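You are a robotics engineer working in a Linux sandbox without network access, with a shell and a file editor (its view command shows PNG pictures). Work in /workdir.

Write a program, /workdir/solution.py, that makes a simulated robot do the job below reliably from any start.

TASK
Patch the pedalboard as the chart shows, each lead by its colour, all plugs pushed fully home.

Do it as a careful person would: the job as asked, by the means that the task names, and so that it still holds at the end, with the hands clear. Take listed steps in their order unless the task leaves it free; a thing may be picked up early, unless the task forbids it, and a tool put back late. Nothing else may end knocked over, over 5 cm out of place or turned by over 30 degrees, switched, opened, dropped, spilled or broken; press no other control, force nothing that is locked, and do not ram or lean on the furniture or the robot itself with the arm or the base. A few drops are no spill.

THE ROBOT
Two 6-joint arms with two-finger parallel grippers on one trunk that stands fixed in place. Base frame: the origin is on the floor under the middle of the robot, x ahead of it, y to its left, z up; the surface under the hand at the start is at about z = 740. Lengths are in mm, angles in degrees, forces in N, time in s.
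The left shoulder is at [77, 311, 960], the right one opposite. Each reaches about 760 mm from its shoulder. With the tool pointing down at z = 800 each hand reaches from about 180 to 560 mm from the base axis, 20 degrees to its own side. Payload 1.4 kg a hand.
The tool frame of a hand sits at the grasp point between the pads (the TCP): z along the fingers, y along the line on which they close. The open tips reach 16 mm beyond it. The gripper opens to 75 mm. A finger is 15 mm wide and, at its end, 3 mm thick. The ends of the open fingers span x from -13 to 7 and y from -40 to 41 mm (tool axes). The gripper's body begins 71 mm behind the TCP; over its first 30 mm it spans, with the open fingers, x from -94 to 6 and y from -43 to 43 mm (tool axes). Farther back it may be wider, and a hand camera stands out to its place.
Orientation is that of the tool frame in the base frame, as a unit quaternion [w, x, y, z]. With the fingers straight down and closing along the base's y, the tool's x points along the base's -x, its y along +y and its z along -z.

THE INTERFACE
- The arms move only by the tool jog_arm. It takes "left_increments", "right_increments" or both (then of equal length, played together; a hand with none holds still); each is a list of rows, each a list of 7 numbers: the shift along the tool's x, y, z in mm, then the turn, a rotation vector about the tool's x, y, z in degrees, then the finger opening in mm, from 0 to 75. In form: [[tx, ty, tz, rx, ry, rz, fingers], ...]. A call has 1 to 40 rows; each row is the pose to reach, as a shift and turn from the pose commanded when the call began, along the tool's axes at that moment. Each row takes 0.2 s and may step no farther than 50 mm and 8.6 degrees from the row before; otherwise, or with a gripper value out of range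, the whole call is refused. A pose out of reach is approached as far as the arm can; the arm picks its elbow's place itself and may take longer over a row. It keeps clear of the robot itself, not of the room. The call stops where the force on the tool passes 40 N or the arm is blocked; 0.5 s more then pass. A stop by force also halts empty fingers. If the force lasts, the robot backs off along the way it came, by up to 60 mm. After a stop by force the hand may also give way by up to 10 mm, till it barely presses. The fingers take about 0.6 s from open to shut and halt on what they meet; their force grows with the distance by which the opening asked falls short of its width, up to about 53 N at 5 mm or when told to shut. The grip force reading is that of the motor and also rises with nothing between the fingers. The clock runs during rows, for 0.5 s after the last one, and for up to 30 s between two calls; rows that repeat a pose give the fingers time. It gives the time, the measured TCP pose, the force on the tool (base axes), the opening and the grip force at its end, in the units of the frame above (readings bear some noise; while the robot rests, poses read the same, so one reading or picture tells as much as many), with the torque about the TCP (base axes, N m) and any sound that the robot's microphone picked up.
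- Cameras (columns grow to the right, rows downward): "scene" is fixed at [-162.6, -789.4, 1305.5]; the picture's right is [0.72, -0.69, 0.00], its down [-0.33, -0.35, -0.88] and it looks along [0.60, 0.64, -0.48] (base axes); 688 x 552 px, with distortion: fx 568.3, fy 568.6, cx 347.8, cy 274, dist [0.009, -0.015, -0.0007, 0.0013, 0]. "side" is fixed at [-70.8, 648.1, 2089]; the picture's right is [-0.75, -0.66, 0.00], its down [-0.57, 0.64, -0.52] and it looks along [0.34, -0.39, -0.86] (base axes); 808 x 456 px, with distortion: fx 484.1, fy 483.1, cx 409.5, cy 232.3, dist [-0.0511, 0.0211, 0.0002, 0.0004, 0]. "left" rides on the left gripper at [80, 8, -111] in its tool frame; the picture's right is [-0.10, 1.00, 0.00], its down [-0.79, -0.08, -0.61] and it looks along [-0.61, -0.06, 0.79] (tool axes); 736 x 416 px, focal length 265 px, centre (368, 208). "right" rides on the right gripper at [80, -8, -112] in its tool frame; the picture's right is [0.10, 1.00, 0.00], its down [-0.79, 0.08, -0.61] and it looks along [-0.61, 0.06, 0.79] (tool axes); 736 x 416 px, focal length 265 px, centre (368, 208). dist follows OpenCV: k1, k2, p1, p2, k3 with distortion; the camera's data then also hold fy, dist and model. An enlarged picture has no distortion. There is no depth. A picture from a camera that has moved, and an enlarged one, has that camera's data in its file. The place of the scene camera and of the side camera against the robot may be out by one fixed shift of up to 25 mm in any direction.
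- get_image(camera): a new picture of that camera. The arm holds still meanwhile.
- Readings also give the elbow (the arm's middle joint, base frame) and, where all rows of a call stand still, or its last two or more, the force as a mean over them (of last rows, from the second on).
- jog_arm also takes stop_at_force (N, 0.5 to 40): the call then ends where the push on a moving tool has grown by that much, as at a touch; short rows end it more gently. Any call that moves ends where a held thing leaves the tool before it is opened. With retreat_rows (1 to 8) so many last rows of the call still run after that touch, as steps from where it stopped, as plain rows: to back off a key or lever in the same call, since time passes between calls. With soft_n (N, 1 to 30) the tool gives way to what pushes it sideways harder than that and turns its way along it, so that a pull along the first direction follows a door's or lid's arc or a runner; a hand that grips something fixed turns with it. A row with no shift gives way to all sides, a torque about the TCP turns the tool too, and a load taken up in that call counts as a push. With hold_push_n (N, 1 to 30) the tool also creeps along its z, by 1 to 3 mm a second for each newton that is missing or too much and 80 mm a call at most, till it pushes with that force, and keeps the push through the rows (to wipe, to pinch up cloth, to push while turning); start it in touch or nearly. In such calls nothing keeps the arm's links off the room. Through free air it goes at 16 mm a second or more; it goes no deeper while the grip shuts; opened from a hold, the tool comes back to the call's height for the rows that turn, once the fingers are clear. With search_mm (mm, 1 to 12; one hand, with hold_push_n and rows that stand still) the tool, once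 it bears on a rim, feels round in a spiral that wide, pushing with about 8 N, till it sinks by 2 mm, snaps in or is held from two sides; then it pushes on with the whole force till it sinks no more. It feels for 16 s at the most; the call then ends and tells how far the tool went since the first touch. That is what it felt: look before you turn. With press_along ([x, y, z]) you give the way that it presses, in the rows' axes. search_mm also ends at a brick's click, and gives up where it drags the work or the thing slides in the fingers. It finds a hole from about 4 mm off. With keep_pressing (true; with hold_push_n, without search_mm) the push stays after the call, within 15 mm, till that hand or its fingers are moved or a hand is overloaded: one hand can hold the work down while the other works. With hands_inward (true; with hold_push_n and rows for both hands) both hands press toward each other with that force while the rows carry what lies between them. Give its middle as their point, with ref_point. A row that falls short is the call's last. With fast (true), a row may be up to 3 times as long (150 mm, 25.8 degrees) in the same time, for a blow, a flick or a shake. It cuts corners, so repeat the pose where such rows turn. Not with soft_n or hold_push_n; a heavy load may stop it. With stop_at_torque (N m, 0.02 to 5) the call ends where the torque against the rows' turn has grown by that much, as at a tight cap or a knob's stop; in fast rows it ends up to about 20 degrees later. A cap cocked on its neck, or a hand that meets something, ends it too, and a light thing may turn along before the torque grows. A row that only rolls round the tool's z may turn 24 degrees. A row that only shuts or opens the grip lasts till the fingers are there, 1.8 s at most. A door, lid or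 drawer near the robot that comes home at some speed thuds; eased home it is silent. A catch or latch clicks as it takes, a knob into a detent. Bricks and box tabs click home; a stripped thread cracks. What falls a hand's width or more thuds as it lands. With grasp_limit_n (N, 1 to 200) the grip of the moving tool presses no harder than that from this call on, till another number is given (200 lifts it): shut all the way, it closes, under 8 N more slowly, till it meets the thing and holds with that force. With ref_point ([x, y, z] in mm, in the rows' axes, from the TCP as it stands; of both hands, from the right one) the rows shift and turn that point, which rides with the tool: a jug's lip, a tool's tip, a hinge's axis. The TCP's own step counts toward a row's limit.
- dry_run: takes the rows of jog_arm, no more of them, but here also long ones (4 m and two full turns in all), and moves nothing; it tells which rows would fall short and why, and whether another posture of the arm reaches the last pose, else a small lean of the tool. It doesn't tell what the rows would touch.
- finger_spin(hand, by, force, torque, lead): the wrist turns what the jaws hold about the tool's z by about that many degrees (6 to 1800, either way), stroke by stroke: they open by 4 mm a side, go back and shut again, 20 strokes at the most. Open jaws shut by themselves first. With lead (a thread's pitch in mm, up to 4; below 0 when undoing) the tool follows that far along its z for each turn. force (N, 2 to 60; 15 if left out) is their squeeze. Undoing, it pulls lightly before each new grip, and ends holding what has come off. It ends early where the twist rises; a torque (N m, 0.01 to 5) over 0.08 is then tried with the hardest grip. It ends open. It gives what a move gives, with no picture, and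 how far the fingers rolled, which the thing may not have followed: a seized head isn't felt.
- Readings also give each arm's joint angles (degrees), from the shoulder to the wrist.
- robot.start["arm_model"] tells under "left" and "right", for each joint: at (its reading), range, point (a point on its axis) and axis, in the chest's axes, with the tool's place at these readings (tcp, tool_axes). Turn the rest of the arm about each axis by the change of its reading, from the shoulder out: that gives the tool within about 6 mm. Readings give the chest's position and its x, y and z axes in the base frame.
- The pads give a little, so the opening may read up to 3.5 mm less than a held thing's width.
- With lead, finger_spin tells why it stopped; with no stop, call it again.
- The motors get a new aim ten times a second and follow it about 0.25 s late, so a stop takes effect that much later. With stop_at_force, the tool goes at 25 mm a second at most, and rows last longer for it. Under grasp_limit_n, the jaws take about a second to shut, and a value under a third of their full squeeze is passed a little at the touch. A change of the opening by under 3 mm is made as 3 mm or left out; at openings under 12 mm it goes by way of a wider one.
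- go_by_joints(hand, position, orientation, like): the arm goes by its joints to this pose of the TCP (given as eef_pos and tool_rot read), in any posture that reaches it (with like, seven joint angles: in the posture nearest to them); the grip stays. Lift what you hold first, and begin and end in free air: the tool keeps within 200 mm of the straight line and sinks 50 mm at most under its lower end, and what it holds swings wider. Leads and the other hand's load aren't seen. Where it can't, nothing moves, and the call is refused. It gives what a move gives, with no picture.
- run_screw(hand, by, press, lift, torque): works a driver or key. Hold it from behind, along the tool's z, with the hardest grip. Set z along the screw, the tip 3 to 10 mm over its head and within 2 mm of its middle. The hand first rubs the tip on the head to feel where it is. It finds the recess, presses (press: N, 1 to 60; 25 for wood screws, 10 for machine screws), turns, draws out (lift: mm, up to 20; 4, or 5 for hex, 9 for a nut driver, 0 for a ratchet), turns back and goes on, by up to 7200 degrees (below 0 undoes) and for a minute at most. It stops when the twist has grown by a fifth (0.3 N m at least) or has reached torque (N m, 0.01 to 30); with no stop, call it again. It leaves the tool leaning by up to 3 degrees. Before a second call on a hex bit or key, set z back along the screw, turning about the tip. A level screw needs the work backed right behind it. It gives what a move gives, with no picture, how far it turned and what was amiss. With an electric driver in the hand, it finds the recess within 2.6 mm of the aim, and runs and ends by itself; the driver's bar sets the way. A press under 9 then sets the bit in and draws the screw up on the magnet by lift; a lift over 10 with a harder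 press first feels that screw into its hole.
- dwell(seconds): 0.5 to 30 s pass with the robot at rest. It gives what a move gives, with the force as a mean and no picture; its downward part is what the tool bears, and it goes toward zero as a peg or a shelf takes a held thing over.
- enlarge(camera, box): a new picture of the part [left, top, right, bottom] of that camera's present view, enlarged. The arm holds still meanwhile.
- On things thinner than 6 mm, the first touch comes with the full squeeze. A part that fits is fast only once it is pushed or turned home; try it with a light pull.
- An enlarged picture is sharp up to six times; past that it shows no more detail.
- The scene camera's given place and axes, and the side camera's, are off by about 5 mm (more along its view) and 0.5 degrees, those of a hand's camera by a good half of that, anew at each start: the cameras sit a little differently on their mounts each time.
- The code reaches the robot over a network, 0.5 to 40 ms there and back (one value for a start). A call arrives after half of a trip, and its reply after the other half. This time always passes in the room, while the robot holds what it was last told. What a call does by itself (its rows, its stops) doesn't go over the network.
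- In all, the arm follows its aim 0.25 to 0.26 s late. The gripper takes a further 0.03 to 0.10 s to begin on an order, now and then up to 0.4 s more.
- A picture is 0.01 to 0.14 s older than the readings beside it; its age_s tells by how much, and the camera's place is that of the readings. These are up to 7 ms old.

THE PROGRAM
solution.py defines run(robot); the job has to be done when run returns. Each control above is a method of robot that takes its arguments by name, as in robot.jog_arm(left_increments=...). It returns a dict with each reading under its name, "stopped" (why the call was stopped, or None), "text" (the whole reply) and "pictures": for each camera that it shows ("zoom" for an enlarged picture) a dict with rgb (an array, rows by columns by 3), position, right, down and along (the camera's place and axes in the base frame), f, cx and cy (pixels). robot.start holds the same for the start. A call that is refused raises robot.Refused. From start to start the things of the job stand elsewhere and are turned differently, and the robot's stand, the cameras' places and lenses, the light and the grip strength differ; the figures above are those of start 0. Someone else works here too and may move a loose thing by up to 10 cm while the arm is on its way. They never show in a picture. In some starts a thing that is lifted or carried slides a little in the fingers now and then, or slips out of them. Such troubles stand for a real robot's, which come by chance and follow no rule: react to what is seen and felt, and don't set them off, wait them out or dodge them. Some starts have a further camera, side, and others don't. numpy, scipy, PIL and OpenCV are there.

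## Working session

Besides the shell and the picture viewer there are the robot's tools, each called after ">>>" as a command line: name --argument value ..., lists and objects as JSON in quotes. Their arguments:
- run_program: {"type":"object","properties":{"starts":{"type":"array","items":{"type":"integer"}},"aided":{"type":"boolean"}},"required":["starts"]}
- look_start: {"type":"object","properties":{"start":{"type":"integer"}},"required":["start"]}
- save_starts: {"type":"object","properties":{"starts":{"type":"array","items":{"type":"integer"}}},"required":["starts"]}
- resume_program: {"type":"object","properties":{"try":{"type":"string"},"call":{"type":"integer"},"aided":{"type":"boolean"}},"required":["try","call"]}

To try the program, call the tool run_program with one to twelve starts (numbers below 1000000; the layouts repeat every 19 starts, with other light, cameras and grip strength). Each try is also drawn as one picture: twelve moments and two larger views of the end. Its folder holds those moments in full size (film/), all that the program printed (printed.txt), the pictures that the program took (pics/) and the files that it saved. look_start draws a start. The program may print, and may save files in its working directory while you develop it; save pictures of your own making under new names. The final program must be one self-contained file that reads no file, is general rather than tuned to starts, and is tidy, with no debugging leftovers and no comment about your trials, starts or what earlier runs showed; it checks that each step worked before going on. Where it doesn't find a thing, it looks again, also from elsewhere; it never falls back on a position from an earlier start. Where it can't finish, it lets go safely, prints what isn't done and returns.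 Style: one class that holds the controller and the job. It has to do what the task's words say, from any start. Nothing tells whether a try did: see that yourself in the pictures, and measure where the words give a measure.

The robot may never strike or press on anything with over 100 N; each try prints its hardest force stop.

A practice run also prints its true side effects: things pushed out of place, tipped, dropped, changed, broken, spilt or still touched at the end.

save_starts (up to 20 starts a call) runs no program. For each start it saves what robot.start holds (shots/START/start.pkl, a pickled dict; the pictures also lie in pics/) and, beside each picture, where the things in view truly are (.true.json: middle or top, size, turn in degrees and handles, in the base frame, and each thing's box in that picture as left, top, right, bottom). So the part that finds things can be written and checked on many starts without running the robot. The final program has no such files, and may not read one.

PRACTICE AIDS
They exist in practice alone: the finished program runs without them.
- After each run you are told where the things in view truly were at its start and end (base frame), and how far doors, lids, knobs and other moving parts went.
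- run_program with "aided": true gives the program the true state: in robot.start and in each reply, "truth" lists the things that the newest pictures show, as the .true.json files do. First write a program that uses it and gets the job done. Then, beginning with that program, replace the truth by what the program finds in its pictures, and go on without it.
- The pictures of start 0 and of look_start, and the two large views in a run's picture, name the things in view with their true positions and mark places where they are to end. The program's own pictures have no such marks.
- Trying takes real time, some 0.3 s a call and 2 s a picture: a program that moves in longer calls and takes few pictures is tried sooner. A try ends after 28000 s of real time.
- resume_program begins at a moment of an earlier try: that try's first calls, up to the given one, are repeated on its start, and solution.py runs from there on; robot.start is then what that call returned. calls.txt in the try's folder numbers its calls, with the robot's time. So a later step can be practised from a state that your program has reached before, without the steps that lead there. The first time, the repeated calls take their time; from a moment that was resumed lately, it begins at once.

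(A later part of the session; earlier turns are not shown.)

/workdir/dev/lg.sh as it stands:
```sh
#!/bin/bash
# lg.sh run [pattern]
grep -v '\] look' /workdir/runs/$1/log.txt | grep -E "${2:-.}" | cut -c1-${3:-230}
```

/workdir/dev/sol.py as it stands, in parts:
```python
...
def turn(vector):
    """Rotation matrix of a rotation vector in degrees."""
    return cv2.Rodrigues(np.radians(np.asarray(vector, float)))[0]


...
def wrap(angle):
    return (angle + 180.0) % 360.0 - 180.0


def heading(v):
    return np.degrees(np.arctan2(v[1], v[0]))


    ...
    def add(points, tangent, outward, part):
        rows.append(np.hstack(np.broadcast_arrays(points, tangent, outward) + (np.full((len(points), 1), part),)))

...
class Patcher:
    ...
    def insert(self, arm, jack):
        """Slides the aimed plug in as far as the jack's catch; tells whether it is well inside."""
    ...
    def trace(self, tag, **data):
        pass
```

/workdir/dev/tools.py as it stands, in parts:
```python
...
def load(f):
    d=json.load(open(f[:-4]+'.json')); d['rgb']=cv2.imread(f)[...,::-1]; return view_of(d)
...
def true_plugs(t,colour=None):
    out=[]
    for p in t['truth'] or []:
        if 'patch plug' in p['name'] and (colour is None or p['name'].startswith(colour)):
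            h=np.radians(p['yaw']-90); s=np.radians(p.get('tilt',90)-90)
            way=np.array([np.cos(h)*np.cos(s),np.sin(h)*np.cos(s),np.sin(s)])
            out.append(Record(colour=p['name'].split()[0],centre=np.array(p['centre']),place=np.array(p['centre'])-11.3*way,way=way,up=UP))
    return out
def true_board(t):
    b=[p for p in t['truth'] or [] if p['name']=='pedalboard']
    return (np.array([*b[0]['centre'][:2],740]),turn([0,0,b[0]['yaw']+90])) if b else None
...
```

View /workdir/tmp/v.jpg

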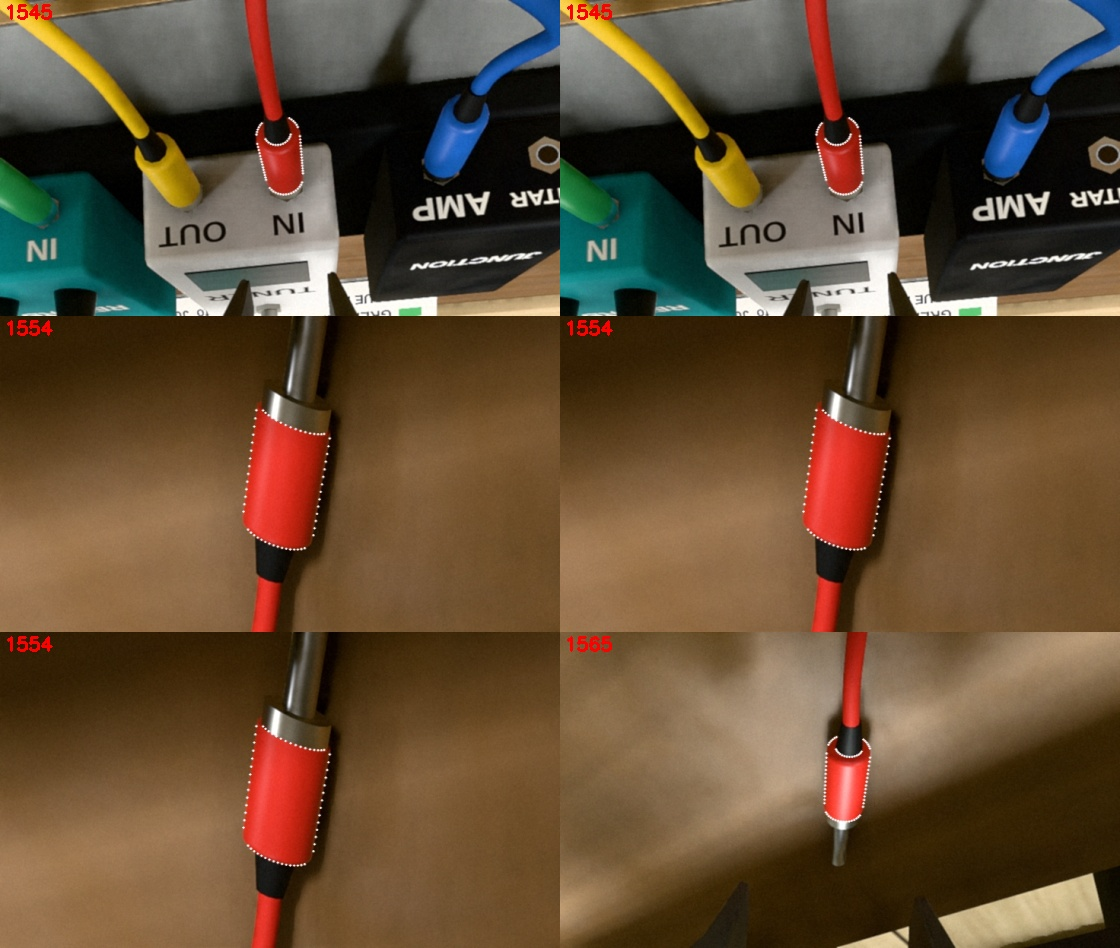

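```bash
cd /workdir && dev/lg.sh 034_start8 . 200 | awk -F'[][]' '$2>=1633 && $2<=1800' | grep -v TRUE | cut -c1-200; cat tmp/m1.py; cat > tmp/top.py <<'E'
# top view from truth: run calls
import sys; sys.path.insert(0,'dev')
from tools import *
run=sys.argv[1]; calls=[int(c) for c in sys.argv[2].split(',')]
tr=pickle.load(open(f'runs/{run}/trace.pkl','rb'))
for c in calls:
    t=[t for t in tr if t['call']<=c][-1]
    b=true_board(t); print(t['call'],'board',b and (b[0][:2],round(heading(b[1][:,0]),1)),[(p.colour[0],p.place.round(),round(heading(p.way))) for p in true_plugs(t,sys.argv[3] if len(sys.argv)>3 else None)])
E
python3 tmp/top.py 034_start8 1617,1630,1647,1700,1720,1735,1760,1800 red
```

```text
[1633] tugging w=6.7
[1642] SNAP locate {'colour': 'red'}
[1648] examine place=[244.08 224.58 749.34] yaw=126.25 slope=-0.29 score=0.9 share=0.77 crossed=0
[1648] located colour=red plugs=[(array([244., 225., 749.]), 126)] over=set()
[1648] plan hand=right colour=red lean=24 jack=0
[1657] examine place=[247.56 228.49 755.1 ] yaw=126.56 slope=-0.07 score=0.68 share=0.77 crossed=0
[1657] SNAP locate {'colour': 'red'}
[1666] examine place=[245.31 224.58 748.84] yaw=126.23 slope=-0.62 score=0.9 share=0.8 crossed=0
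[1666] located colour=red plugs=[(array([245., 225., 749.]), 126)] over={'blue'}
[1666] plan hand=right colour=red lean=24 jack=0
[1674] examine place=[248.5  228.58 754.77] yaw=126.67 slope=-0.02 score=0.7 share=0.77 crossed=0
[1674] SNAP locate {'colour': 'red'}
[1683] examine place=[244.8  225.12 748.65] yaw=126.25 slope=-0.61 score=0.9 share=0.77 crossed=0
[1683] located colour=red plugs=[(array([245., 225., 749.]), 126)] over={'blue'}
[1683] plan hand=right colour=red lean=24 jack=0
[1691] examine place=[248.2  227.6  756.23] yaw=126.82 slope=-0.72 score=0.67 share=0.76 crossed=0
[1691] SNAP locate {'colour': 'red'}
[1700] examine place=[244.87 224.6  748.76] yaw=126.29 slope=-0.54 score=0.9 share=0.85 crossed=0
[1700] located colour=red plugs=[(array([245., 225., 749.]), 126)] over={'blue'}
[1704] tug hand=left place=[317.95 144.09 744.  ] yaw=-39.29 loose=77.81
[1716] tugging w=3.6
[1721] held back strain=[  0.3    0.76  -1.58 -22.31  -3.    -0.23] place=[241.63 232.23 764.64]
[1722] refused text=it found no way there; nothing moved
[1726] held back strain=[ 0.    0.    0.   15.53  0.    0.  ] place=[285.71 198.68 812.96]
[1730] SNAP locate {'colour': 'red'}
[1736] examine place=[288.26 218.04 784.76] yaw=-9.91 slope=2.54 score=0.9 share=0.7 crossed=0
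[1736] located colour=red plugs=[(array([288., 218., 785.]), -10)] over=set()
[1736] plan hand=left colour=red lean=18 jack=0
[1741] examine place=[289.24 216.53 784.13] yaw=-10.03 slope=-0.64 score=0.9 share=0.79 crossed=0
[1748] settle tries=2 miss=[-0.28  0.53  0.97  0.06  0.11 -0.  ]
[1749] examine place=[289.71 215.66 783.82] yaw=-10.2 slope=-0.38 score=0.89 share=0.71 crossed=0
[1752] settle tries=0 miss=[ 0.35  0.23 -0.24  0.02 -0.07 -0.03]
[1753] examine place=[288.9  214.99 783.94] yaw=-10.4 slope=-0.77 score=0.82 share=0.7 crossed=0
[1757] settle tries=2 miss=[-0.22 -0.61  0.67  0.03  0.21 -0.01]
[1758] picked w=12.8 F=[ 2.3 -0.4  0.8] place=[-3.1  -0.   11.33] way=[-0.95 -0.    0.32] sense=1 lean=18 pinned=False
[1761] SNAP plug_in {'hand': 'left', 'jack': 0}
[1767] held back strain=[ 0.92  0.   -1.29 -2.39 -2.68  6.38] place=[283.27 200.78 841.39]
[1774] held back strain=[ 0.81  0.   -2.67 -4.87 -1.87  6.07] place=[276.68 201.34 831.13]
[1781] held back strain=[ 0.66  0.   -3.47 -4.45 -1.23  5.67] place=[271.91 201.08 827.32]
[1788] held back strain=[ 0.23  0.   -4.06 -4.3  -0.79  4.77] place=[267.24 200.38 824.76]
[1792] stage place=[293.69 209.82 748.52] way=51.81 springs=(0, -18, 18)
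[1795] stop text=stopped in row 11 (left hand): the held thing left the tool; the commanded pose is now the measured one
[1796] stage place=[312.74 240.44 748.52] way=31.81 springs=(0, -18, 18)
import sys; sys.path.insert(0,'dev')
from tools import *
m=pickle.load(open(f'runs/{sys.argv[1]}/moves.pkl','rb'))
for x in m:
    if int(sys.argv[2])<=x['call']<=int(sys.argv[3]): print(x['call'],x['hand'][0],x['ok'],x['pose'][0],'lead',x['order']-x['q'],'F',x['F'],x['w'])
1617 board (array([463.,  -5.]), np.float64(1.0)) [('r', array([207., 150., 747.]), -38), ('r', array([391.,  63., 787.]), 1)]
1630 board (array([463.,  -5.]), np.float64(1.0)) [('r', array([206., 146., 747.]), -35), ('r', array([391.,  63., 787.]), 1)]
1647 board (array([437.,  46.]), np.float64(-8.0)) [('r', array([264., 224., 747.]), 127), ('r', array([377., 124., 787.]), -7)]
1700 board (array([437.,  46.]), np.float64(-8.0)) [('r', array([264., 224., 747.]), 127), ('r', array([377., 124., 787.]), -7)]
1716 board (array([437.,  46.]), np.float64(-8.0)) [('r', array([235., 186., 748.]), 149), ('r', array([376., 124., 787.]), -6)]
1735 board (array([367., 134.]), np.float64(-11.0)) [('r', array([148., 253., 747.]), 168), ('r', array([310., 216., 783.]), -10)]
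1758 board (array([367., 134.]), np.float64(-11.0)) [('r', array([148., 253., 747.]), 168), ('r', array([311., 216., 783.]), -10)]
1796 board (array([342., 131.]), np.float64(-4.0)) [('r', array([141., 269., 747.]), 143), ('r', array([276., 205., 777.]), -4)]
```

```bash
cd /workdir && grep -n "look" runs/034_start8/log.txt | awk -F'[][]' '$2>=1546 && $2<=1735 {printf "%s ",$2}'; python3 tmp/show.py 034_start8 1553,1621,1626,1630,1647,1704 2 560
```

```text
1553 1554 1565 1574 1575 1586 1595 1596 1607 1616 1617 1621 1626 1630 1647 1648 1657 1665 1666 1674 1682 1683 1691 1699 1700 1704 1709 1713 1735 
```

View /workdir/tmp/v.jpg

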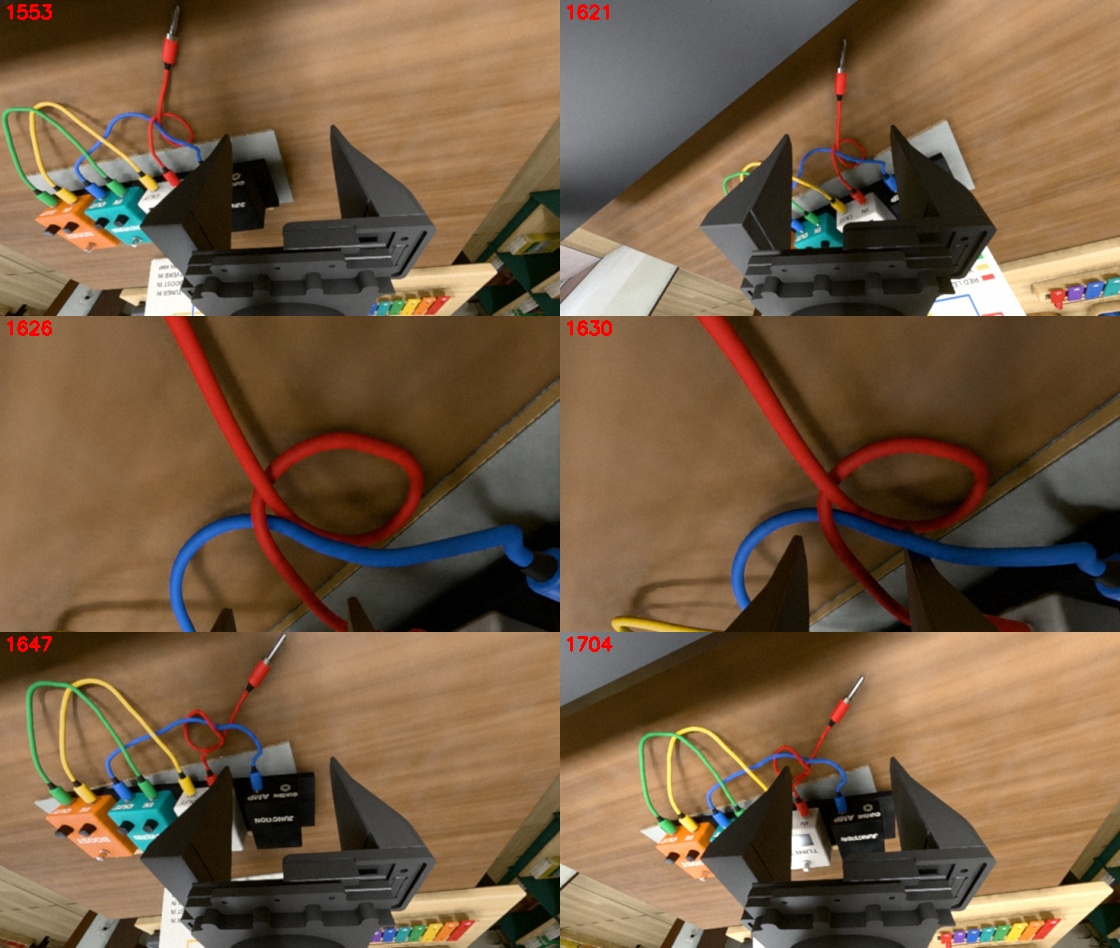

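```bash
cd /workdir && cat > tmp/sp.py <<'E'
import sys; sys.path.insert(0,'dev')
from tools import *
import re
for r in sorted(glob.glob(f'runs/{sys.argv[1]}')):
    if not os.path.exists(r+'/trace.pkl'): continue
    tr=pickle.load(open(r+'/trace.pkl','rb'))
    done=set(); last={}; plan={}; lay={}
    for t in tr:
        if t['tag']=='plan': plan[t['colour']]=t
        if t['tag']=='located':
            c=t['colour']; o=t['state'][-4:]; R=turn([0,0,o[3]])
            f=lambda p:(np.round((p[0]-o[:3])@R)[:2].astype(int).tolist(),int(wrap(p[1]-o[3])))
            if len(t['plugs'])==2: last[c]=[f(p) for p in t['plugs']]
            if len(t['plugs'])==1 and c not in done and c in plan:
                done.add(c); p=t['plugs'][0]
                print(r[5:8],r.split('start')[1].rjust(2),c[0],'bx',int(o[0]),'before',last.get(c),plan[c]['hand'][0],'j',plan[c]['jack'],'after',f(p),'world x',int(p[0][0]))
E
python3 tmp/sp.py '03[34]_*' | sort -k3,3 -s
```

```text
033  0 b bx 458 before [([-156, 83], -89), ([-39, 308], 29)] l j 5 after ([-172, 83], 59) world x 283
033 12 b bx 491 before [([-151, 87], -121), ([6, 253], 23)] l j 1 after ([-63, 254], 24) world x 381
033 14 b bx 514 before [([-222, 51], -84), ([-103, 247], 21)] l j 5 after ([-176, 89], 63) world x 335
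033 15 b bx 519 before [([-221, 52], -163), ([-156, 172], 97)] r j 5 after ([-189, 16], 99) world x 330
033 16 b bx 420 before [([-145, 246], -87), ([-24, 443], 19)] l j 5 after ([-169, 87], 60) world x 242
033  2 b bx 457 before [([-173, 36], -80), ([-86, 255], 33)] l j 5 after ([-143, 90], 36) world x 338
033  3 b bx 484 before [([-191, -146], -21), ([-134, 114], 56)] l j 1 after ([-200, -36], -28) world x 288
033  7 b bx 519 before [([-214, 56], -120), ([-148, 225], 100)] l j 5 after ([-179, 26], 108) world x 350
034  1 b bx 525 before [([-162, 186], 94), ([-226, 51], -150)] r j 5 after ([-188, 18], 97) world x 337
034 11 b bx 423 before [([-176, 80], -85), ([-48, 275], 22)] l j 5 after ([-173, 87], 63) world x 266
034 13 b bx 491 before [([-150, 103], -89), ([-3, 250], 0)] l j 5 after ([-169, 88], 62) world x 308
034 16 b bx 421 before [([-57, 317], 109), ([-148, 139], -154)] l j 1 after ([-167, 259], 63) world x 221
034 17 b bx 461 before [([-139, 152], -44), ([-134, 357], 44)] l j 5 after ([-184, 84], 65) world x 269
034  2 b bx 459 before [([-177, 41], -132), ([-83, 229], 92)] l j 1 after ([-125, 243], 37) world x 395
034  4 b bx 542 before [([-268, 62], -148), ([-200, 210], 94)] r j 5 after ([-189, 15], 101) world x 364
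034  5 b bx 433 before [([-83, 295], 92), ([-150, 78], -109)] l j 1 after ([-137, 266], 46) world x 336
034  6 b bx 480 before [([-119, 251], 33), ([-190, 25], -73)] l j 5 after ([-172, 85], 62) world x 331
034  8 b bx 434 before [([-89, 257], -15), ([-131, 236], 55)] l j 1 after ([-58, 271], 3) world x 372
034  9 b bx 473 before [([-164, 92], -102), ([-8, 252], 16)] l j 5 after ([-120, 197], 70) world x 321
033  0 g bx 461 before [([-101, -434], -36), ([-175, -208], 73)] r j 4 after ([-171, -183], -64) world x 299
033 12 g bx 497 before [([11, -271], 30), ([-206, -271], -174)] r j 7 after ([-230, -239], -147) world x 318
033 14 g bx 518 before [([-141, -516], -142), ([-116, -548], -142)] r j 4 after ([-191, -187], -73) world x 337
033 15 g bx 523 before [([-285, -49], 91), ([-139, -232], -17)] r j 7 after ([-282, -46], 106) world x 246
033 16 g bx 425 before [([-161, -227], 69), ([-80, -435], -29)] r j 4 after ([-166, -184], -62) world x 284
033  2 g bx 460 before [([-149, -201], 93), ([8, -353], -2)] r j 4 after ([-145, -174], -51) world x 280
033  3 g bx 505 before [([-280, -121], 70), ([-207, -329], -28)] r j 4 after ([-211, -193], -81) world x 325
033  7 g bx 524 before [([-162, -233], 153), ([-57, -365], -76)] r j 7 after ([-185, -345], -73) world x 270
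034  1 g bx 532 before [([-271, -145], 94), ([-117, -312], -8)] r j 4 after ([-172, -183], -63) world x 370
034 11 g bx 427 before [([-147, -245], 80), ([-36, -454], -26)] r j 4 after ([-161, -176], -57) world x 243
034 13 g bx 499 before [([-165, -360], -20), ([-279, -166], 79)] r j 4 after ([-196, -186], -73) world x 348
034 16 g bx 426 before [([-165, -224], 71), ([-93, -444], -35)] r j 4 after ([-173, -182], -63) world x 280
034 17 g bx 466 before [([-208, -225], 73), ([-123, -442], -32)] r j 4 after ([-183, -191], -69) world x 309
034  2 g bx 464 before [([-147, -285], 165), ([42, -399], 0)] r j 7 after ([-171, -229], -140) world x 246
034  4 g bx 548 before [([-177, -216], 112), ([22, -327], 10)] r j 4 after ([-151, -162], -49) world x 359
034  5 g bx 436 before [([-153, -157], 93), ([4, -318], -6)] r j 4 after ([-174, -149], -59) world x 243
034  6 g bx 484 before [([-155, -169], 106), ([32, -303], 1)] r j 4 after ([-166, -149], -55) world x 290
034  8 g bx 444 before [([-71, -439], -35), ([-149, -215], 74)] r j 4 after ([-165, -181], -59) world x 283
034  9 g bx 480 before [([-224, -208], 68), ([-159, -427], -36)] r j 4 after ([-194, -184], -72) world x 322
033  0 r bx 463 before [([-24, 315], -8), ([-165, 231], -105)] l j 2 after ([-152, 185], 75) world x 302
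033 12 r bx 492 before [([-138, 157], -102), ([34, 307], -1)] l j 2 after ([-59, 279], 40) world x 381
033 14 r bx 520 before [([-247, 197], -82), ([-130, 405], 24)] l j 2 after ([-180, 228], 66) world x 328
033 15 r bx 525 before [([-163, 231], -97), ([-3, 383], 0)] l j 2 after ([-141, 212], 49) world x 370
033 16 r bx 426 before [([79, 394], -6), ([-132, 271], -117)] l j 2 after ([-139, 208], 46) world x 260
033  2 r bx 463 before [([-175, 215], -67), ([-122, 442], 40)] l j 2 after ([-175, 224], 64) world x 343
033  3 r bx 507 before [([-180, 227], -96), ([-18, 384], 6)] l j 2 after ([-147, 214], 52) world x 329
033  7 r bx 526 before [([-307, 255], -108), ([-351, 355], 158)] l j 2 after ([-189, 151], 103) world x 374
034  1 r bx 535 before [([-58, 512], 140), ([-38, 524], 110)] l j 2 after ([-167, 163], 91) world x 359
034 11 r bx 430 before [([-115, 451], 40), ([-171, 225], -67)] l j 2 after ([-171, 225], 62) world x 293
034 13 r bx 502 before [([-117, 488], 122), ([-120, 349], -126)] l j 2 after ([-134, 137], 77) world x 342
034 16 r bx 428 before [([-132, 275], -100), ([40, 439], 8)] l j 2 after ([-148, 211], 51) world x 253
034 17 r bx 468 before [([-168, 209], -90), ([-112, 398], -1)] l j 2 after ([-203, 164], 51) world x 246
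034  2 r bx 466 before [([-172, 216], -65), ([-125, 437], 38)] l j 2 after ([-179, 224], 65) world x 344
034  4 r bx 552 before [([-216, 248], 98), ([-269, 84], -134)] l j 0 after ([-200, 94], -118) world x 386
034  5 r bx 440 before [([-216, 475], 157), ([-200, 514], 158)] l j 2 after ([-216, 234], 82) world x 259
034  6 r bx 490 before [([-254, 413], 149), ([-192, 484], 124)] l j 2 after ([-230, 231], 88) world x 315
034  8 r bx 446 before [([-83, 588], 142), ([-23, 441], -100)] l j 2 after ([-238, 154], 139) world x 204
034  9 r bx 484 before [([2, 386], 6), ([-146, 218], -93)] l j 2 after ([-142, 205], 48) world x 307
033  0 y bx 459 before [([-86, -368], -31), ([-168, -151], 74)] r j 3 after ([-164, -126], -60) world x 300
033 12 y bx 495 before [([-273, -81], 83), ([-164, -302], -29)] r j 3 after ([-194, -135], -75) world x 331
033 14 y bx 517 before [([-256, -148], 85), ([-126, -336], -16)] r j 6 after ([-218, -13], 72) world x 301
033 15 y bx 522 before [([-252, -420], -142), ([-185, -280], 98)] r j 3 after ([-165, -51], -82) world x 361
033 16 y bx 423 before [([-154, -174], 70), ([-79, -393], -34)] r j 3 after ([-174, -132], -65) world x 268
033  2 y bx 460 before [([-155, -173], 98), ([10, -312], 1)] r j 3 after ([-173, -132], -64) world x 262
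033  3 y bx 487 before [([-34, -253], -15), ([-153, -88], 74)] r j 3 after ([-100, -261], -82) world x 409
033  7 y bx 523 before [([-17, -313], -75), ([-142, -164], 135)] r j 6 after ([-120, -259], -38) world x 350
034  1 y bx 528 before [([-264, -55], 87), ([-126, -238], -18)] r j 3 after ([-171, -135], -62) world x 365
034 11 y bx 424 before [([60, -458], -7), ([-125, -300], 104)] r j 3 after ([-164, -121], -59) world x 244
034 13 y bx 497 before [([-82, -340], -18), ([-184, -150], 76)] r j 3 after ([-172, -122], -61) world x 355
034 16 y bx 423 before [([-154, -172], 71), ([-74, -387], -31)] r j 3 after ([-175, -132], -60) world x 267
034 17 y bx 465 before [([-201, -164], 73), ([-106, -361], -21)] r j 3 after ([-176, -129], -64) world x 307
034  2 y bx 462 before [([-161, -174], 95), ([4, -320], 0)] r j 3 after ([-165, -129], -61) world x 272
034  4 y bx 547 before [([-193, -157], 113), ([12, -267], 9)] r j 3 after ([-176, -141], -64) world x 339
034  6 y bx 487 before [([-21, -435], -11), ([-162, -258], 90)] r j 6 after ([-145, -103], -37) world x 324
034  8 y bx 441 before [([2, -246], 0), ([-149, -97], 93)] r j 3 after ([-95, -258], -78) world x 349
034  9 y bx 476 before [([-194, -439], -155), ([-211, -402], -154)] r j 6 after ([-142, -201], -83) world x 371
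```

```bash
cd /workdir && dev/lg.sh 034_start8 . 200 | awk -F'[][]' '$2>=96 && $2<=200' | grep -v TRUE | cut -c1-190; python3 tmp/m1.py 034_start8 130 175; python3 tmp/top.py 034_start8 100,130,150,180,195 blue; dev/lg.sh 034_start5 'held|picked|plan' | awk -F'[][]' '$2>=597 && $2<=670'; dev/lg.sh 033_start3 'held|picked|plan' | awk -F'[][]' '$2>=97 && $2<=270'; dev/lg.sh 033_start2 'held|picked|plan' | awk -F'[][]' '$2>=97 && $2<=270';  dev/lg.sh 034_start9 'held|picked|plan' | awk -F'[][]' '$2>=90 && $2<=290'
```

```text
[96] SNAP locate {'colour': 'blue'}
[102] examine place=[271.98  59.98 748.08] yaw=-89.05 slope=-2.12 score=0.9 share=0.6 crossed=0
[103] examine place=[414.13 248.14 746.5 ] yaw=25.31 slope=-4.96 score=0.86 share=0.37 crossed=0
[108] examine place=[413.11 248.36 753.31] yaw=25.5 slope=-3.41 score=0.9 share=0.75 crossed=0
[108] located colour=blue plugs=[(array([272.,  60., 748.]), -89), (array([413., 248., 753.]), 25)] over=set()
[108] plan hand=left colour=blue lean=18 jack=5
[113] examine place=[274.34  54.16 749.61] yaw=-88.7 slope=-0.95 score=0.9 share=0.7 crossed=0
[118] settle tries=1 miss=[-0.54 -0.25  0.4   0.14  0.19  0.  ]
[119] examine place=[275.54  54.25 753.23] yaw=-88.78 slope=-1.72 score=0.9 share=0.71 crossed=0
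[126] settle tries=2 miss=[-1.02  0.1   0.42  0.17  0.04 -0.04]
[127] examine place=[273.72  54.8  751.59] yaw=-88.54 slope=-1.55 score=0.9 share=0.83 crossed=0
[129] settle tries=1 miss=[-0.35 -0.06 -0.2   0.02 -0.26  0.04]
[130] picked w=12.8 F=[ 2.  -1.7  3.6] place=[-3.44 -0.   12.3 ] way=[-0.95  0.    0.31] sense=1 lean=18 pinned=False
[133] SNAP plug_in {'hand': 'left', 'jack': 5}
[140] board step=[ 0.97  0.26  0.18 -0.36  5.63 -5.86] agree=233 sought=286 sd=[0.08 0.22 0.1  0.25 0.23 0.2 ]
[141] hold place=[-3.76  0.04 12.34] pitch=17.93 share=0.79
[144] held back strain=[ 0.29  0.   -0.74 -2.44 -2.52  0.86] place=[303.71 -57.59 839.57]
[151] held back strain=[ 0.61  0.   -1.07 -1.12 -0.71  1.32] place=[295.09 -56.55 846.73]
[159] board step=[ 0.3   0.06  0.04 -0.38  1.79 -2.06] agree=254 sought=300 sd=[0.07 0.19 0.09 0.24 0.22 0.2 ]
[160] hold place=[-3.76  0.08 12.37] pitch=17.79 share=0.74
[163] held back strain=[ 0.    0.   -0.31 -3.04 -2.47  0.05] place=[301.3  -58.89 838.08]
[170] held back strain=[ 0.71  0.   -0.42 -1.77 -0.58  1.2 ] place=[296.02 -57.81 846.7 ]
[174] stage place=[302.9  232.83 746.94] way=50.45 springs=(0, -18, 18)
[186] guess guess=[430   0   0] score=0.61
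[186] board step=[-0.33 -0.11 -0.7  -0.96  5.35  1.35] agree=249 sought=299 sd=[0.11 0.23 0.07 0.25 0.22 0.42]
[186] SNAP locate {'colour': 'blue'}
[191] examine place=[299.14 228.39 752.13] yaw=52.07 slope=-5.71 score=0.9 share=0.68 crossed=0
[192] examine place=[341.98 250.22 748.55] yaw=-15.02 slope=-0.56 score=0.85 share=0.96 crossed=0
[192] located colour=blue plugs=[(array([299., 228., 752.]), 52), (array([342., 250., 749.]), -15)] over=set()
[192] plan hand=left colour=blue lean=24 jack=1
[197] examine place=[342.37 249.09 744.14] yaw=-14.23 slope=1.43 score=0.77 share=0.51 crossed=0
[197] SNAP locate {'colour': 'blue'}
130 l True [273.85  61.48 762.22] lead [ 0.19  0.92  0.77 -0.41 -0.86  0.66] F [ 2.  -1.7  3.6] 12.8
133 l True [274.88  61.86 790.72] lead [ 0.23 -1.28 -0.94  0.95 -0.22  0.3 ] F [ 0.3 -0.1 -3.8] 12.8
136 l True [275.44  63.88 850.33] lead [ 0.39 -0.97 -1.16  0.65  0.79  0.48] F [ 0.6  0.3 -3.9] 12.8
139 l True [302.31 -58.3  848.08] lead [ 1.2   1.   -1.8  -1.11 -1.38  2.08] F [-2.9 11.7 -1.9] 12.8
144 l True [303.71 -57.59 839.57] lead [ 0.91  1.17 -1.9  -2.8  -3.19  1.8 ] F [-2.   9.7 -1.1] 12.8
148 l True [305.59 -43.7  846.24] lead [-0.17 -1.65  0.91 -1.45 -1.64 -0.27] F [ 3.1 -6.6 -0.3] 12.8
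151 l True [295.09 -56.55 846.73] lead [ 1.05  1.11 -2.21 -1.94 -1.97  1.99] F [-2.6 12.5 -1.5] 12.8
155 l True [294.1  -43.78 847.19] lead [-0.18 -1.17  0.05 -0.97 -1.57 -0.11] F [ 3.4 -5.3 -0.5] 12.8
158 l True [300.42 -56.83 848.82] lead [ 0.85  1.08 -1.56 -1.82 -1.3   1.36] F [-3.4 11.8 -1.4] 12.8
163 l True [301.3  -58.89 838.08] lead [ 0.17  0.82 -1.46 -3.48 -2.81  0.98] F [-3.1 10.6 -1.7] 12.8
167 l True [302.61 -44.86 847.98] lead [-0.22 -1.11  0.19 -0.97 -1.45 -0.16] F [ 1.9 -5.3 -0.7] 12.8
170 l True [296.02 -57.81 846.7 ] lead [ 1.2   0.68 -1.41 -2.46 -1.69  1.9 ] F [-2.8 12.  -2.9] 12.8
174 l True [296.2  -45.72 847.39] lead [-0.19 -1.46  0.49 -1.33 -1.59 -0.17] F [ 3.6 -6.8 -0.9] 12.8
88 board None [('b', array([367., 514., 777.]), 162), ('b', array([353., 469., 747.]), 161)]
130 board (array([448.,  -5.]), np.float64(1.0)) [('b', array([292.,  55., 747.]), -88), ('b', array([434., 248., 749.]), 25)]
144 board (array([448.,  -5.]), np.float64(1.0)) [('b', array([332., -56., 828.]), 0), ('b', array([378., 251., 752.]), 91)]
174 board (array([448.,  -5.]), np.float64(1.0)) [('b', array([323., -44., 835.]), 0), ('b', array([379., 251., 750.]), 97)]
192 board (array([448.,  -5.]), np.float64(1.0)) [('b', array([322., 228., 749.]), 61), ('b', array([364., 249., 747.]), -15)]
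[606] plan hand=left colour=green lean=24 jack=7
[633] picked w=12.5 F=[-1.1  3.2  1.9] place=[-2.53 -0.   13.94] way=[-0.91  0.    0.41] sense=1 lean=24 pinned=False
[650] held back strain=[ 0.    0.    1.97 -0.32  0.    0.  ] place=[ 293.53 -185.58  811.66]
[657] held back strain=[ 0.    0.19 -3.31  0.89  0.    0.  ] place=[ 286.33 -173.57  840.37]
[130] picked w=12.6 F=[ 0.7 -0.1  2.8] place=[ 1.31  0.   11.43] way=[ 0.94  0.   -0.33] sense=-1 lean=20 pinned=False
[150] plan hand=left colour=blue lean=24 jack=5
[170] picked w=12.6 F=[ 0.8 -0.4  3.2] place=[-4.34 -0.   13.56] way=[-0.92  0.    0.4 ] sense=1 lean=24 pinned=False
[179] held back strain=[ 0.71  0.21 -1.38 -0.49 -0.63  1.66] place=[ 356.08 -105.49  849.33]
[186] held back strain=[ 0.76  0.   -0.75 -0.9  -0.16  1.37] place=[ 351.26 -106.71  845.13]
[198] held back strain=[ 0.14  0.   -0.15 -2.7  -2.25  0.66] place=[ 356.47 -106.97  840.24]
[210] held back strain=[ 0.11  0.    0.   -3.33 -1.    0.42] place=[ 352.29 -107.17  838.67]
[235] plan hand=left colour=blue lean=24 jack=1
[264] picked w=12.6 F=[ 0.  -0.6  1.9] place=[-2.49 -0.   12.87] way=[-0.91  0.    0.41] sense=1 lean=24 pinned=False
[101] plan hand=left colour=blue lean=24 jack=5
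[131] picked w=12.8 F=[-0.1 -0.2  2.6] place=[-1.9   0.   12.22] way=[-0.91  0.    0.41] sense=1 lean=24 pinned=False
[145] held back strain=[ 0.32  0.    0.   -2.02 -1.74  0.99] place=[316.05 -53.36 837.96]
[243] plan hand=left colour=blue lean=24 jack=1
[263] picked w=12.8 F=[-0.3 -0.2  2.2] place=[-5.27 -0.   13.08] way=[-0.92  0.    0.39] sense=1 lean=24 pinned=False
[99] plan hand=left colour=blue lean=30 jack=5
[117] picked w=12.8 F=[0.3 1.3 4.2] place=[-2.7  -0.   14.66] way=[-0.86 -0.    0.5 ] sense=1 lean=30 pinned=False
[131] held back strain=[ 0.17  0.    0.   -2.71 -1.14  0.49] place=[ 348.62 -123.67  841.46]
[281] held back strain=[ 0.    0.   -3.94  4.55  0.19 -0.23] place=[ 393.78 -146.76  850.9 ]
```

```bash
cd /workdir && dev/lg.sh 034_start13 . 200 | awk -F'[][]' '$2>=1271 && $2<=1456' | grep -v TRUE | cut -c1-190; grep -n "look" runs/034_start13/log.txt | awk -F'[][]' '$2>=1271 && $2<=1456 {printf "%s ",$2}';python3 tmp/top.py 034_start13 1280,1320,1345,1390,1420,1460 red; python3 tmp/show.py 034_start13 1276,1277,1285,1296,1317,1322 2 560
```

```text
[1271] board step=[ 0.04  0.01  0.02 -0.06 -0.08 -0.01] agree=53 sought=80 sd=[0.08 0.16 0.1  0.19 0.1  0.17]
[1271] inspect jack=2 gap=0.06 share=0.8 place=[-17.86  -0.27   0.09] way=[1.   0.01 0.02]
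[1271] SNAP locate {'colour': 'red'}
[1280] examine place=[341.91 175.25 747.93] yaw=90.01 slope=0.11 score=0.89 share=0.8 crossed=0
[1280] located colour=red plugs=[(array([342., 175., 748.]), 90)] over=set()
[1280] plan hand=left colour=red lean=18 jack=0
[1285] examine found=None
[1285] SNAP locate {'colour': 'red'}
[1291] examine place=[342.27 174.78 748.68] yaw=89.66 slope=0.57 score=0.9 share=0.83 crossed=0
[1291] located colour=red plugs=[(array([342., 175., 749.]), 90)] over=set()
[1291] plan hand=left colour=red lean=14 jack=0
[1296] examine found=None
[1296] SNAP locate {'colour': 'red'}
[1302] examine place=[342.52 174.6  748.18] yaw=89.48 slope=-0.24 score=0.9 share=0.75 crossed=0
[1302] located colour=red plugs=[(array([343., 175., 748.]), 89)] over=set()
[1302] plan hand=left colour=red lean=18 jack=0
[1307] examine found=None
[1307] SNAP locate {'colour': 'red'}
[1313] examine place=[341.7  175.02 749.02] yaw=89.91 slope=0.92 score=0.9 share=0.93 crossed=0
[1313] located colour=red plugs=[(array([342., 175., 749.]), 90)] over=set()
[1317] tug hand=left place=[360.   97.5 744. ] yaw=0.0 loose=39.09
[1329] tugging w=2.2
[1334] held back strain=[  1.65   0.82   0.   -18.87  -0.02   1.89] place=[274.74 289.18 776.3 ]
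[1339] SNAP locate {'colour': 'red'}
[1345] examine place=[315.24 217.05 752.52] yaw=-3.83 slope=-0.56 score=0.84 share=0.73 crossed=0
[1345] located colour=red plugs=[(array([315., 217., 753.]), -4)] over=set()
[1345] plan hand=left colour=red lean=18 jack=0
[1350] examine place=[315.99 215.29 750.92] yaw=-6.31 slope=-13.28 score=0.81 share=0.56 crossed=0
[1353] held back strain=[ 0.    1.96  0.   -3.07  0.    0.  ] place=[307.66 218.74 802.65]
[1354] SNAP locate {'colour': 'red'}
[1360] examine place=[316.12 215.57 750.13] yaw=-5.22 slope=1.21 score=0.86 share=0.75 crossed=0
[1360] located colour=red plugs=[(array([316., 216., 750.]), -5)] over=set()
[1360] plan hand=left colour=red lean=14 jack=0
[1365] examine place=[316.76 215.05 748.99] yaw=-5.31 slope=-3.81 score=0.84 share=0.93 crossed=0
[1368] held back strain=[ 0.    2.65  0.   -5.32  0.    0.  ] place=[308.09 216.7  801.75]
[1369] SNAP locate {'colour': 'red'}
[1375] examine place=[315.12 215.41 749.92] yaw=-5.29 slope=1.49 score=0.85 share=0.7 crossed=0
[1375] located colour=red plugs=[(array([315., 215., 750.]), -5)] over=set()
[1375] plan hand=left colour=red lean=14 jack=0
[1380] examine place=[315.78 215.16 748.83] yaw=-5.56 slope=-3.6 score=0.84 share=0.9 crossed=0
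[1383] held back strain=[ 0.    2.66  0.   -5.2   0.    0.  ] place=[307.52 217.12 801.44]
[1384] SNAP locate {'colour': 'red'}
[1390] examine place=[313.23 216.05 752.02] yaw=-5.71 slope=-1.34 score=0.86 share=0.82 crossed=0
[1390] located colour=red plugs=[(array([313., 216., 752.]), -6)] over=set()
[1394] tug hand=left place=[307.5  309.44 744.  ] yaw=6.74 loose=37.67
[1405] held back strain=[ 0.    2.68  0.19 -5.23  0.73  0.  ] place=[301.01 295.58 770.98]
[1407] tugging w=12.5
[1411] held back strain=[  3.24   3.05   0.   -25.11  -2.35   4.33] place=[284.06 319.38 824.79]
[1416] SNAP locate {'colour': 'red'}
[1426] examine place=[294.28 329.84 758.97] yaw=-14.66 slope=-3.27 score=0.8 share=0.4 crossed=0
[1427] examine place=[273.73 241.35 747.89] yaw=-32.35 slope=-9.91 score=0.68 share=0.28 crossed=0
[1432] examine place=[291.15 330.55 774.69] yaw=-14.58 slope=-2.88 score=0.81 share=0.48 crossed=0
[1432] located colour=red plugs=[(array([291., 331., 775.]), -15)] over=set()
[1432] plan hand=left colour=red lean=18 jack=0
[1437] examine place=[283.99 326.04 787.31] yaw=-14.81 slope=-1.85 score=0.9 share=0.74 crossed=0
[1440] settle tries=0 miss=[ 0.09 -0.19 -0.9   0.01 -0.06 -0.05]
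[1441] examine place=[284.   325.77 788.04] yaw=-14.96 slope=-2.13 score=0.85 share=0.86 crossed=0
[1444] settle tries=0 miss=[ 0.24  0.11 -0.59  0.06 -0.05 -0.06]
[1445] examine place=[284.25 325.75 788.  ] yaw=-14.97 slope=-2.2 score=0.83 share=0.73 crossed=0
[1447] settle tries=1 miss=[ 0.4   0.1   0.08  0.05  0.03 -0.06]
[1448] picked w=12.8 F=[1.2 0.8 4.4] place=[-4.38  0.   12.3 ] way=[-0.95 -0.    0.31] sense=1 lean=18 pinned=False
[1451] held back strain=[ 0.   -1.85 -1.58  1.84  0.3  -0.59] place=[268.52 323.38 815.82]
[1456] SNAP locate {'colour': 'red'}
1271 1279 1280 1285 1290 1291 1296 1301 1302 1307 1312 1313 1317 1322 1326 1344 1345 1350 1359 1360 1365 1374 1375 1380 1389 1390 1394 1399 1403 1421 1425 1426 1427 1431 1432 1437 1441 1445 1280 board (array([491.,  57.]), np.float64(10.0)) [('r', array([338., 170., 747.]), 87), ('r', array([409., 113., 787.]), 11)]
1317 board (array([491.,  57.]), np.float64(10.0)) [('r', array([338., 170., 747.]), 87), ('r', array([409., 113., 787.]), 11)]
1345 board (array([392., 211.]), np.float64(-8.0)) [('r', array([316., 210., 748.]), -13), ('r', array([331., 290., 783.]), -7)]
1390 board (array([392., 211.]), np.float64(-8.0)) [('r', array([314., 210., 748.]), -12), ('r', array([331., 290., 782.]), -8)]
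1411 board (array([356., 227.]), np.float64(-18.0)) [('r', array([309., 221., 750.]), -24), ('r', array([314., 313., 825.]), -9)]
1451 board (array([332., 230.]), np.float64(-14.0)) [('r', array([290., 236., 747.]), -7), ('r', array([280., 316., 805.]), -13)]
```

View /workdir/tmp/v.jpg

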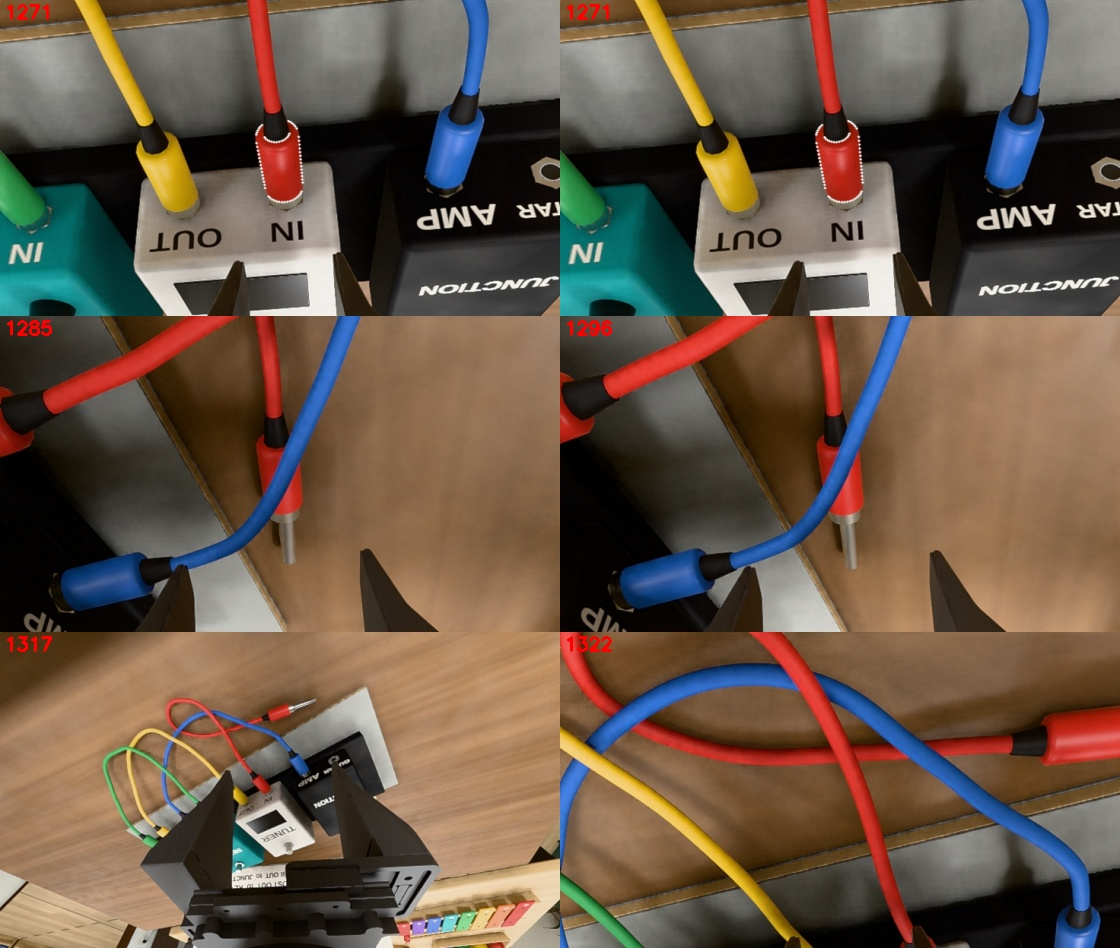

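```bash
cd /workdir && dev/lg.sh 034_start2 . 260 | awk -F'[][]' '$2>=736 && $2<=800' | grep -v TRUE | grep -v -E "settle|board step"; python3 tmp/m1.py 034_start2 765 790;  python3 tmp/top.py 034_start2 750,790,800,965 green; dev/lg.sh 034_start11 . 260 | awk -F'[][]' '$2>=465 && $2<=500' | grep -v TRUE | grep -v -E "settle|board step"; python3 tmp/m1.py 034_start11 470 490
```

```text
[736] inspect jack=6 gap=0.57 share=0.91 place=[-18.37   0.41   0.55] way=[ 1.   -0.01  0.01]
[736] SNAP locate {'colour': 'green'}
[745] examine place=[ 442.88 -580.57  746.71] yaw=-176.98 slope=1.34 score=0.9 share=0.82 crossed=0
[746] examine place=[ 441.25 -542.32  747.46] yaw=-179.57 slope=1.85 score=0.9 share=0.87 crossed=0
[746] located colour=green plugs=[(array([ 443., -581.,  747.]), -177), (array([ 441., -542.,  747.]), -180)] over=set()
[751] examine place=[ 444.69 -582.8   748.21] yaw=-177.1 slope=1.75 score=0.9 share=0.85 crossed=0
[759] examine place=[ 446.89 -582.14  749.  ] yaw=-176.89 slope=1.42 score=0.89 share=0.88 crossed=0
[765] examine place=[ 446.85 -582.36  748.36] yaw=-176.8 slope=1.16 score=0.86 share=0.92 crossed=0
[770] picked w=12.9 F=[-1.6  0.3  1.8] place=[ 0.17 -0.    9.63] way=[ 0.94 -0.   -0.34] sense=-1 lean=20 pinned=False
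[774] lay touch=[ 365.   -541.21  747.07] way=105.0 cost=3.02
[778] stop text=stopped in row 31 (right hand): the force on the tool passed its limit at 40 N (the readings are from after the stop); the commanded pose is now the measured one
[782] stage place=[ 275.81 -273.63  746.94] way=-83.62 springs=(0, -18, 18)
[790] SNAP locate {'colour': 'green'}
[796] examine place=[ 253.72 -273.92  748.71] yaw=152.29 slope=2.37 score=0.9 share=0.97 crossed=0
[797] examine place=[ 411.25 -429.06  746.54] yaw=-13.39 slope=-0.91 score=0.9 share=0.64 crossed=0
[797] located colour=green plugs=[(array([ 254., -274.,  749.]), 152), (array([ 411., -429.,  747.]), -13)] over=set()
[797] plan hand=right colour=green lean=18 jack=7
767 r True [ 443.48 -581.52  757.64] lead [ 0.02  1.14  0.16 -0.45  1.   -0.93] F [ 1.2 -1.8  2.5] 29.7
769 r True [ 443.9  -581.5   757.55] lead [ 0.04  0.75  0.15 -1.19 -0.92  0.62] F [-2.5  0.6  2.6] 29.7
770 r True [ 446.28 -581.69  757.94] lead [ 0.02  0.77  0.15 -0.71 -0.41  0.41] F [-1.6  0.3  1.8] 12.9
773 r True [ 441.16 -578.29  778.62] lead [ 0.09 -1.83 -1.42  1.08  0.91 -0.12] F [-0.5 -0.5 -3.6] 12.8
779 r False [ 269.43 -212.55  756.43] lead [-0.67  0.81  1.29 -2.83  1.06 -1.63] F [1.1 0.8 2.1] 12.8
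782 r True [ 268.32 -213.2   851.63] lead [ 0.02 -0.94 -0.79  0.12  0.83  0.24] F [ 0.8 -1.6 -3.3] 12.8
786 r True [ 262.98 -278.2   755.04] lead [ 0.15  0.88  0.82 -2.82 -0.17 -0.07] F [-0.6  0.9  7.8] 12.8
787 r True [ 251.96 -279.33  756.6 ] lead [ 0.26  1.22  0.78 -5.47 -0.28 -0.48] F [-1.3 -0.8 13.2] 39.4
790 r True [ 252.15 -279.59  808.9 ] lead [ 0.15 -0.88 -0.67  0.52  0.01  0.04] F [-0.3  1.  -2.8] 39.8
746 board None [('g', array([ 423., -553.,  747.]), 179), ('g', array([ 421., -592.,  747.]), -179)]
782 board (array([454., -44.]), np.float64(-15.0)) [('g', array([ 351., -442.,  747.]), -35), ('g', array([ 255., -221.,  843.]), 102)]
797 board (array([454., -44.]), np.float64(-15.0)) [('g', array([ 396., -439.,  747.]), -15), ('g', array([ 240., -276.,  747.]), 150)]
958 board (array([455., -45.]), np.float64(-15.0)) [('g', array([ 343., -190.,  787.]), -15), ('g', array([ 209., -236.,  747.]), 25)]
[469] examine place=[ 497.4  -474.07  749.82] yaw=-170.38 slope=0.24 score=0.82 share=0.97 crossed=0
[474] picked w=12.8 F=[ 7.8 -3.3  0.1] place=[1.29 0.   9.96] way=[ 0.94 -0.   -0.33] sense=-1 lean=20 pinned=False
[478] lay touch=[ 440.   -574.7   747.07] way=120.0 cost=4.75
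[483] stop text=stopped in row 1 (right hand): the force on the tool passed its limit at 40 N (the readings are from after the stop); the commanded pose is now the measured one
[487] SNAP locate {'colour': 'yellow'}
[493] examine place=[ 413.44 -465.53  748.6 ] yaw=-15.55 slope=-0.01 score=0.9 share=0.8 crossed=0
471 r True [ 494.28 -474.04  758.49] lead [-0.55  0.97  1.14 -0.84  0.78 -0.45] F [ 2.2 -1.   2.8] 30.1
473 r True [ 495.4  -474.4   759.66] lead [-0.36 -1.33  0.85 -0.92  0.56  0.26] F [ 4.2 -2.  -1.8] 30.1
474 r True [ 496.7  -475.17  759.95] lead [-0.34 -1.29  0.79 -0.51  0.55  0.26] F [ 7.8 -3.3  0.1] 12.8
477 r True [ 496.65 -473.96  785.87] lead [-0.26 -1.74 -1.2   1.37  0.16 -0.12] F [-0.7  1.  -4.9] 12.8
482 r True [ 259.77 -278.14  757.63] lead [-1.1   1.42  1.02 -3.02 -0.53 -0.76] F [-4.4  2.5 13.1] 12.8
484 r False [ 257.88 -280.36  758.64] lead [-0.97  1.73  1.14 -3.7  -1.08  0.04] F [ 1.9 -0.2  0.6] 20.5
487 r True [ 257.78 -280.35  810.94] lead [ 0.15 -0.77 -1.09  0.87  0.07  0.12] F [-0.6  1.  -3.4] 39.4
488 r True [ 258.04 -280.35  811.07] lead [ 0.11 -0.83 -1.03  0.87  0.01  0.12] F [-0.1  0.7 -3.9] 74.5
```

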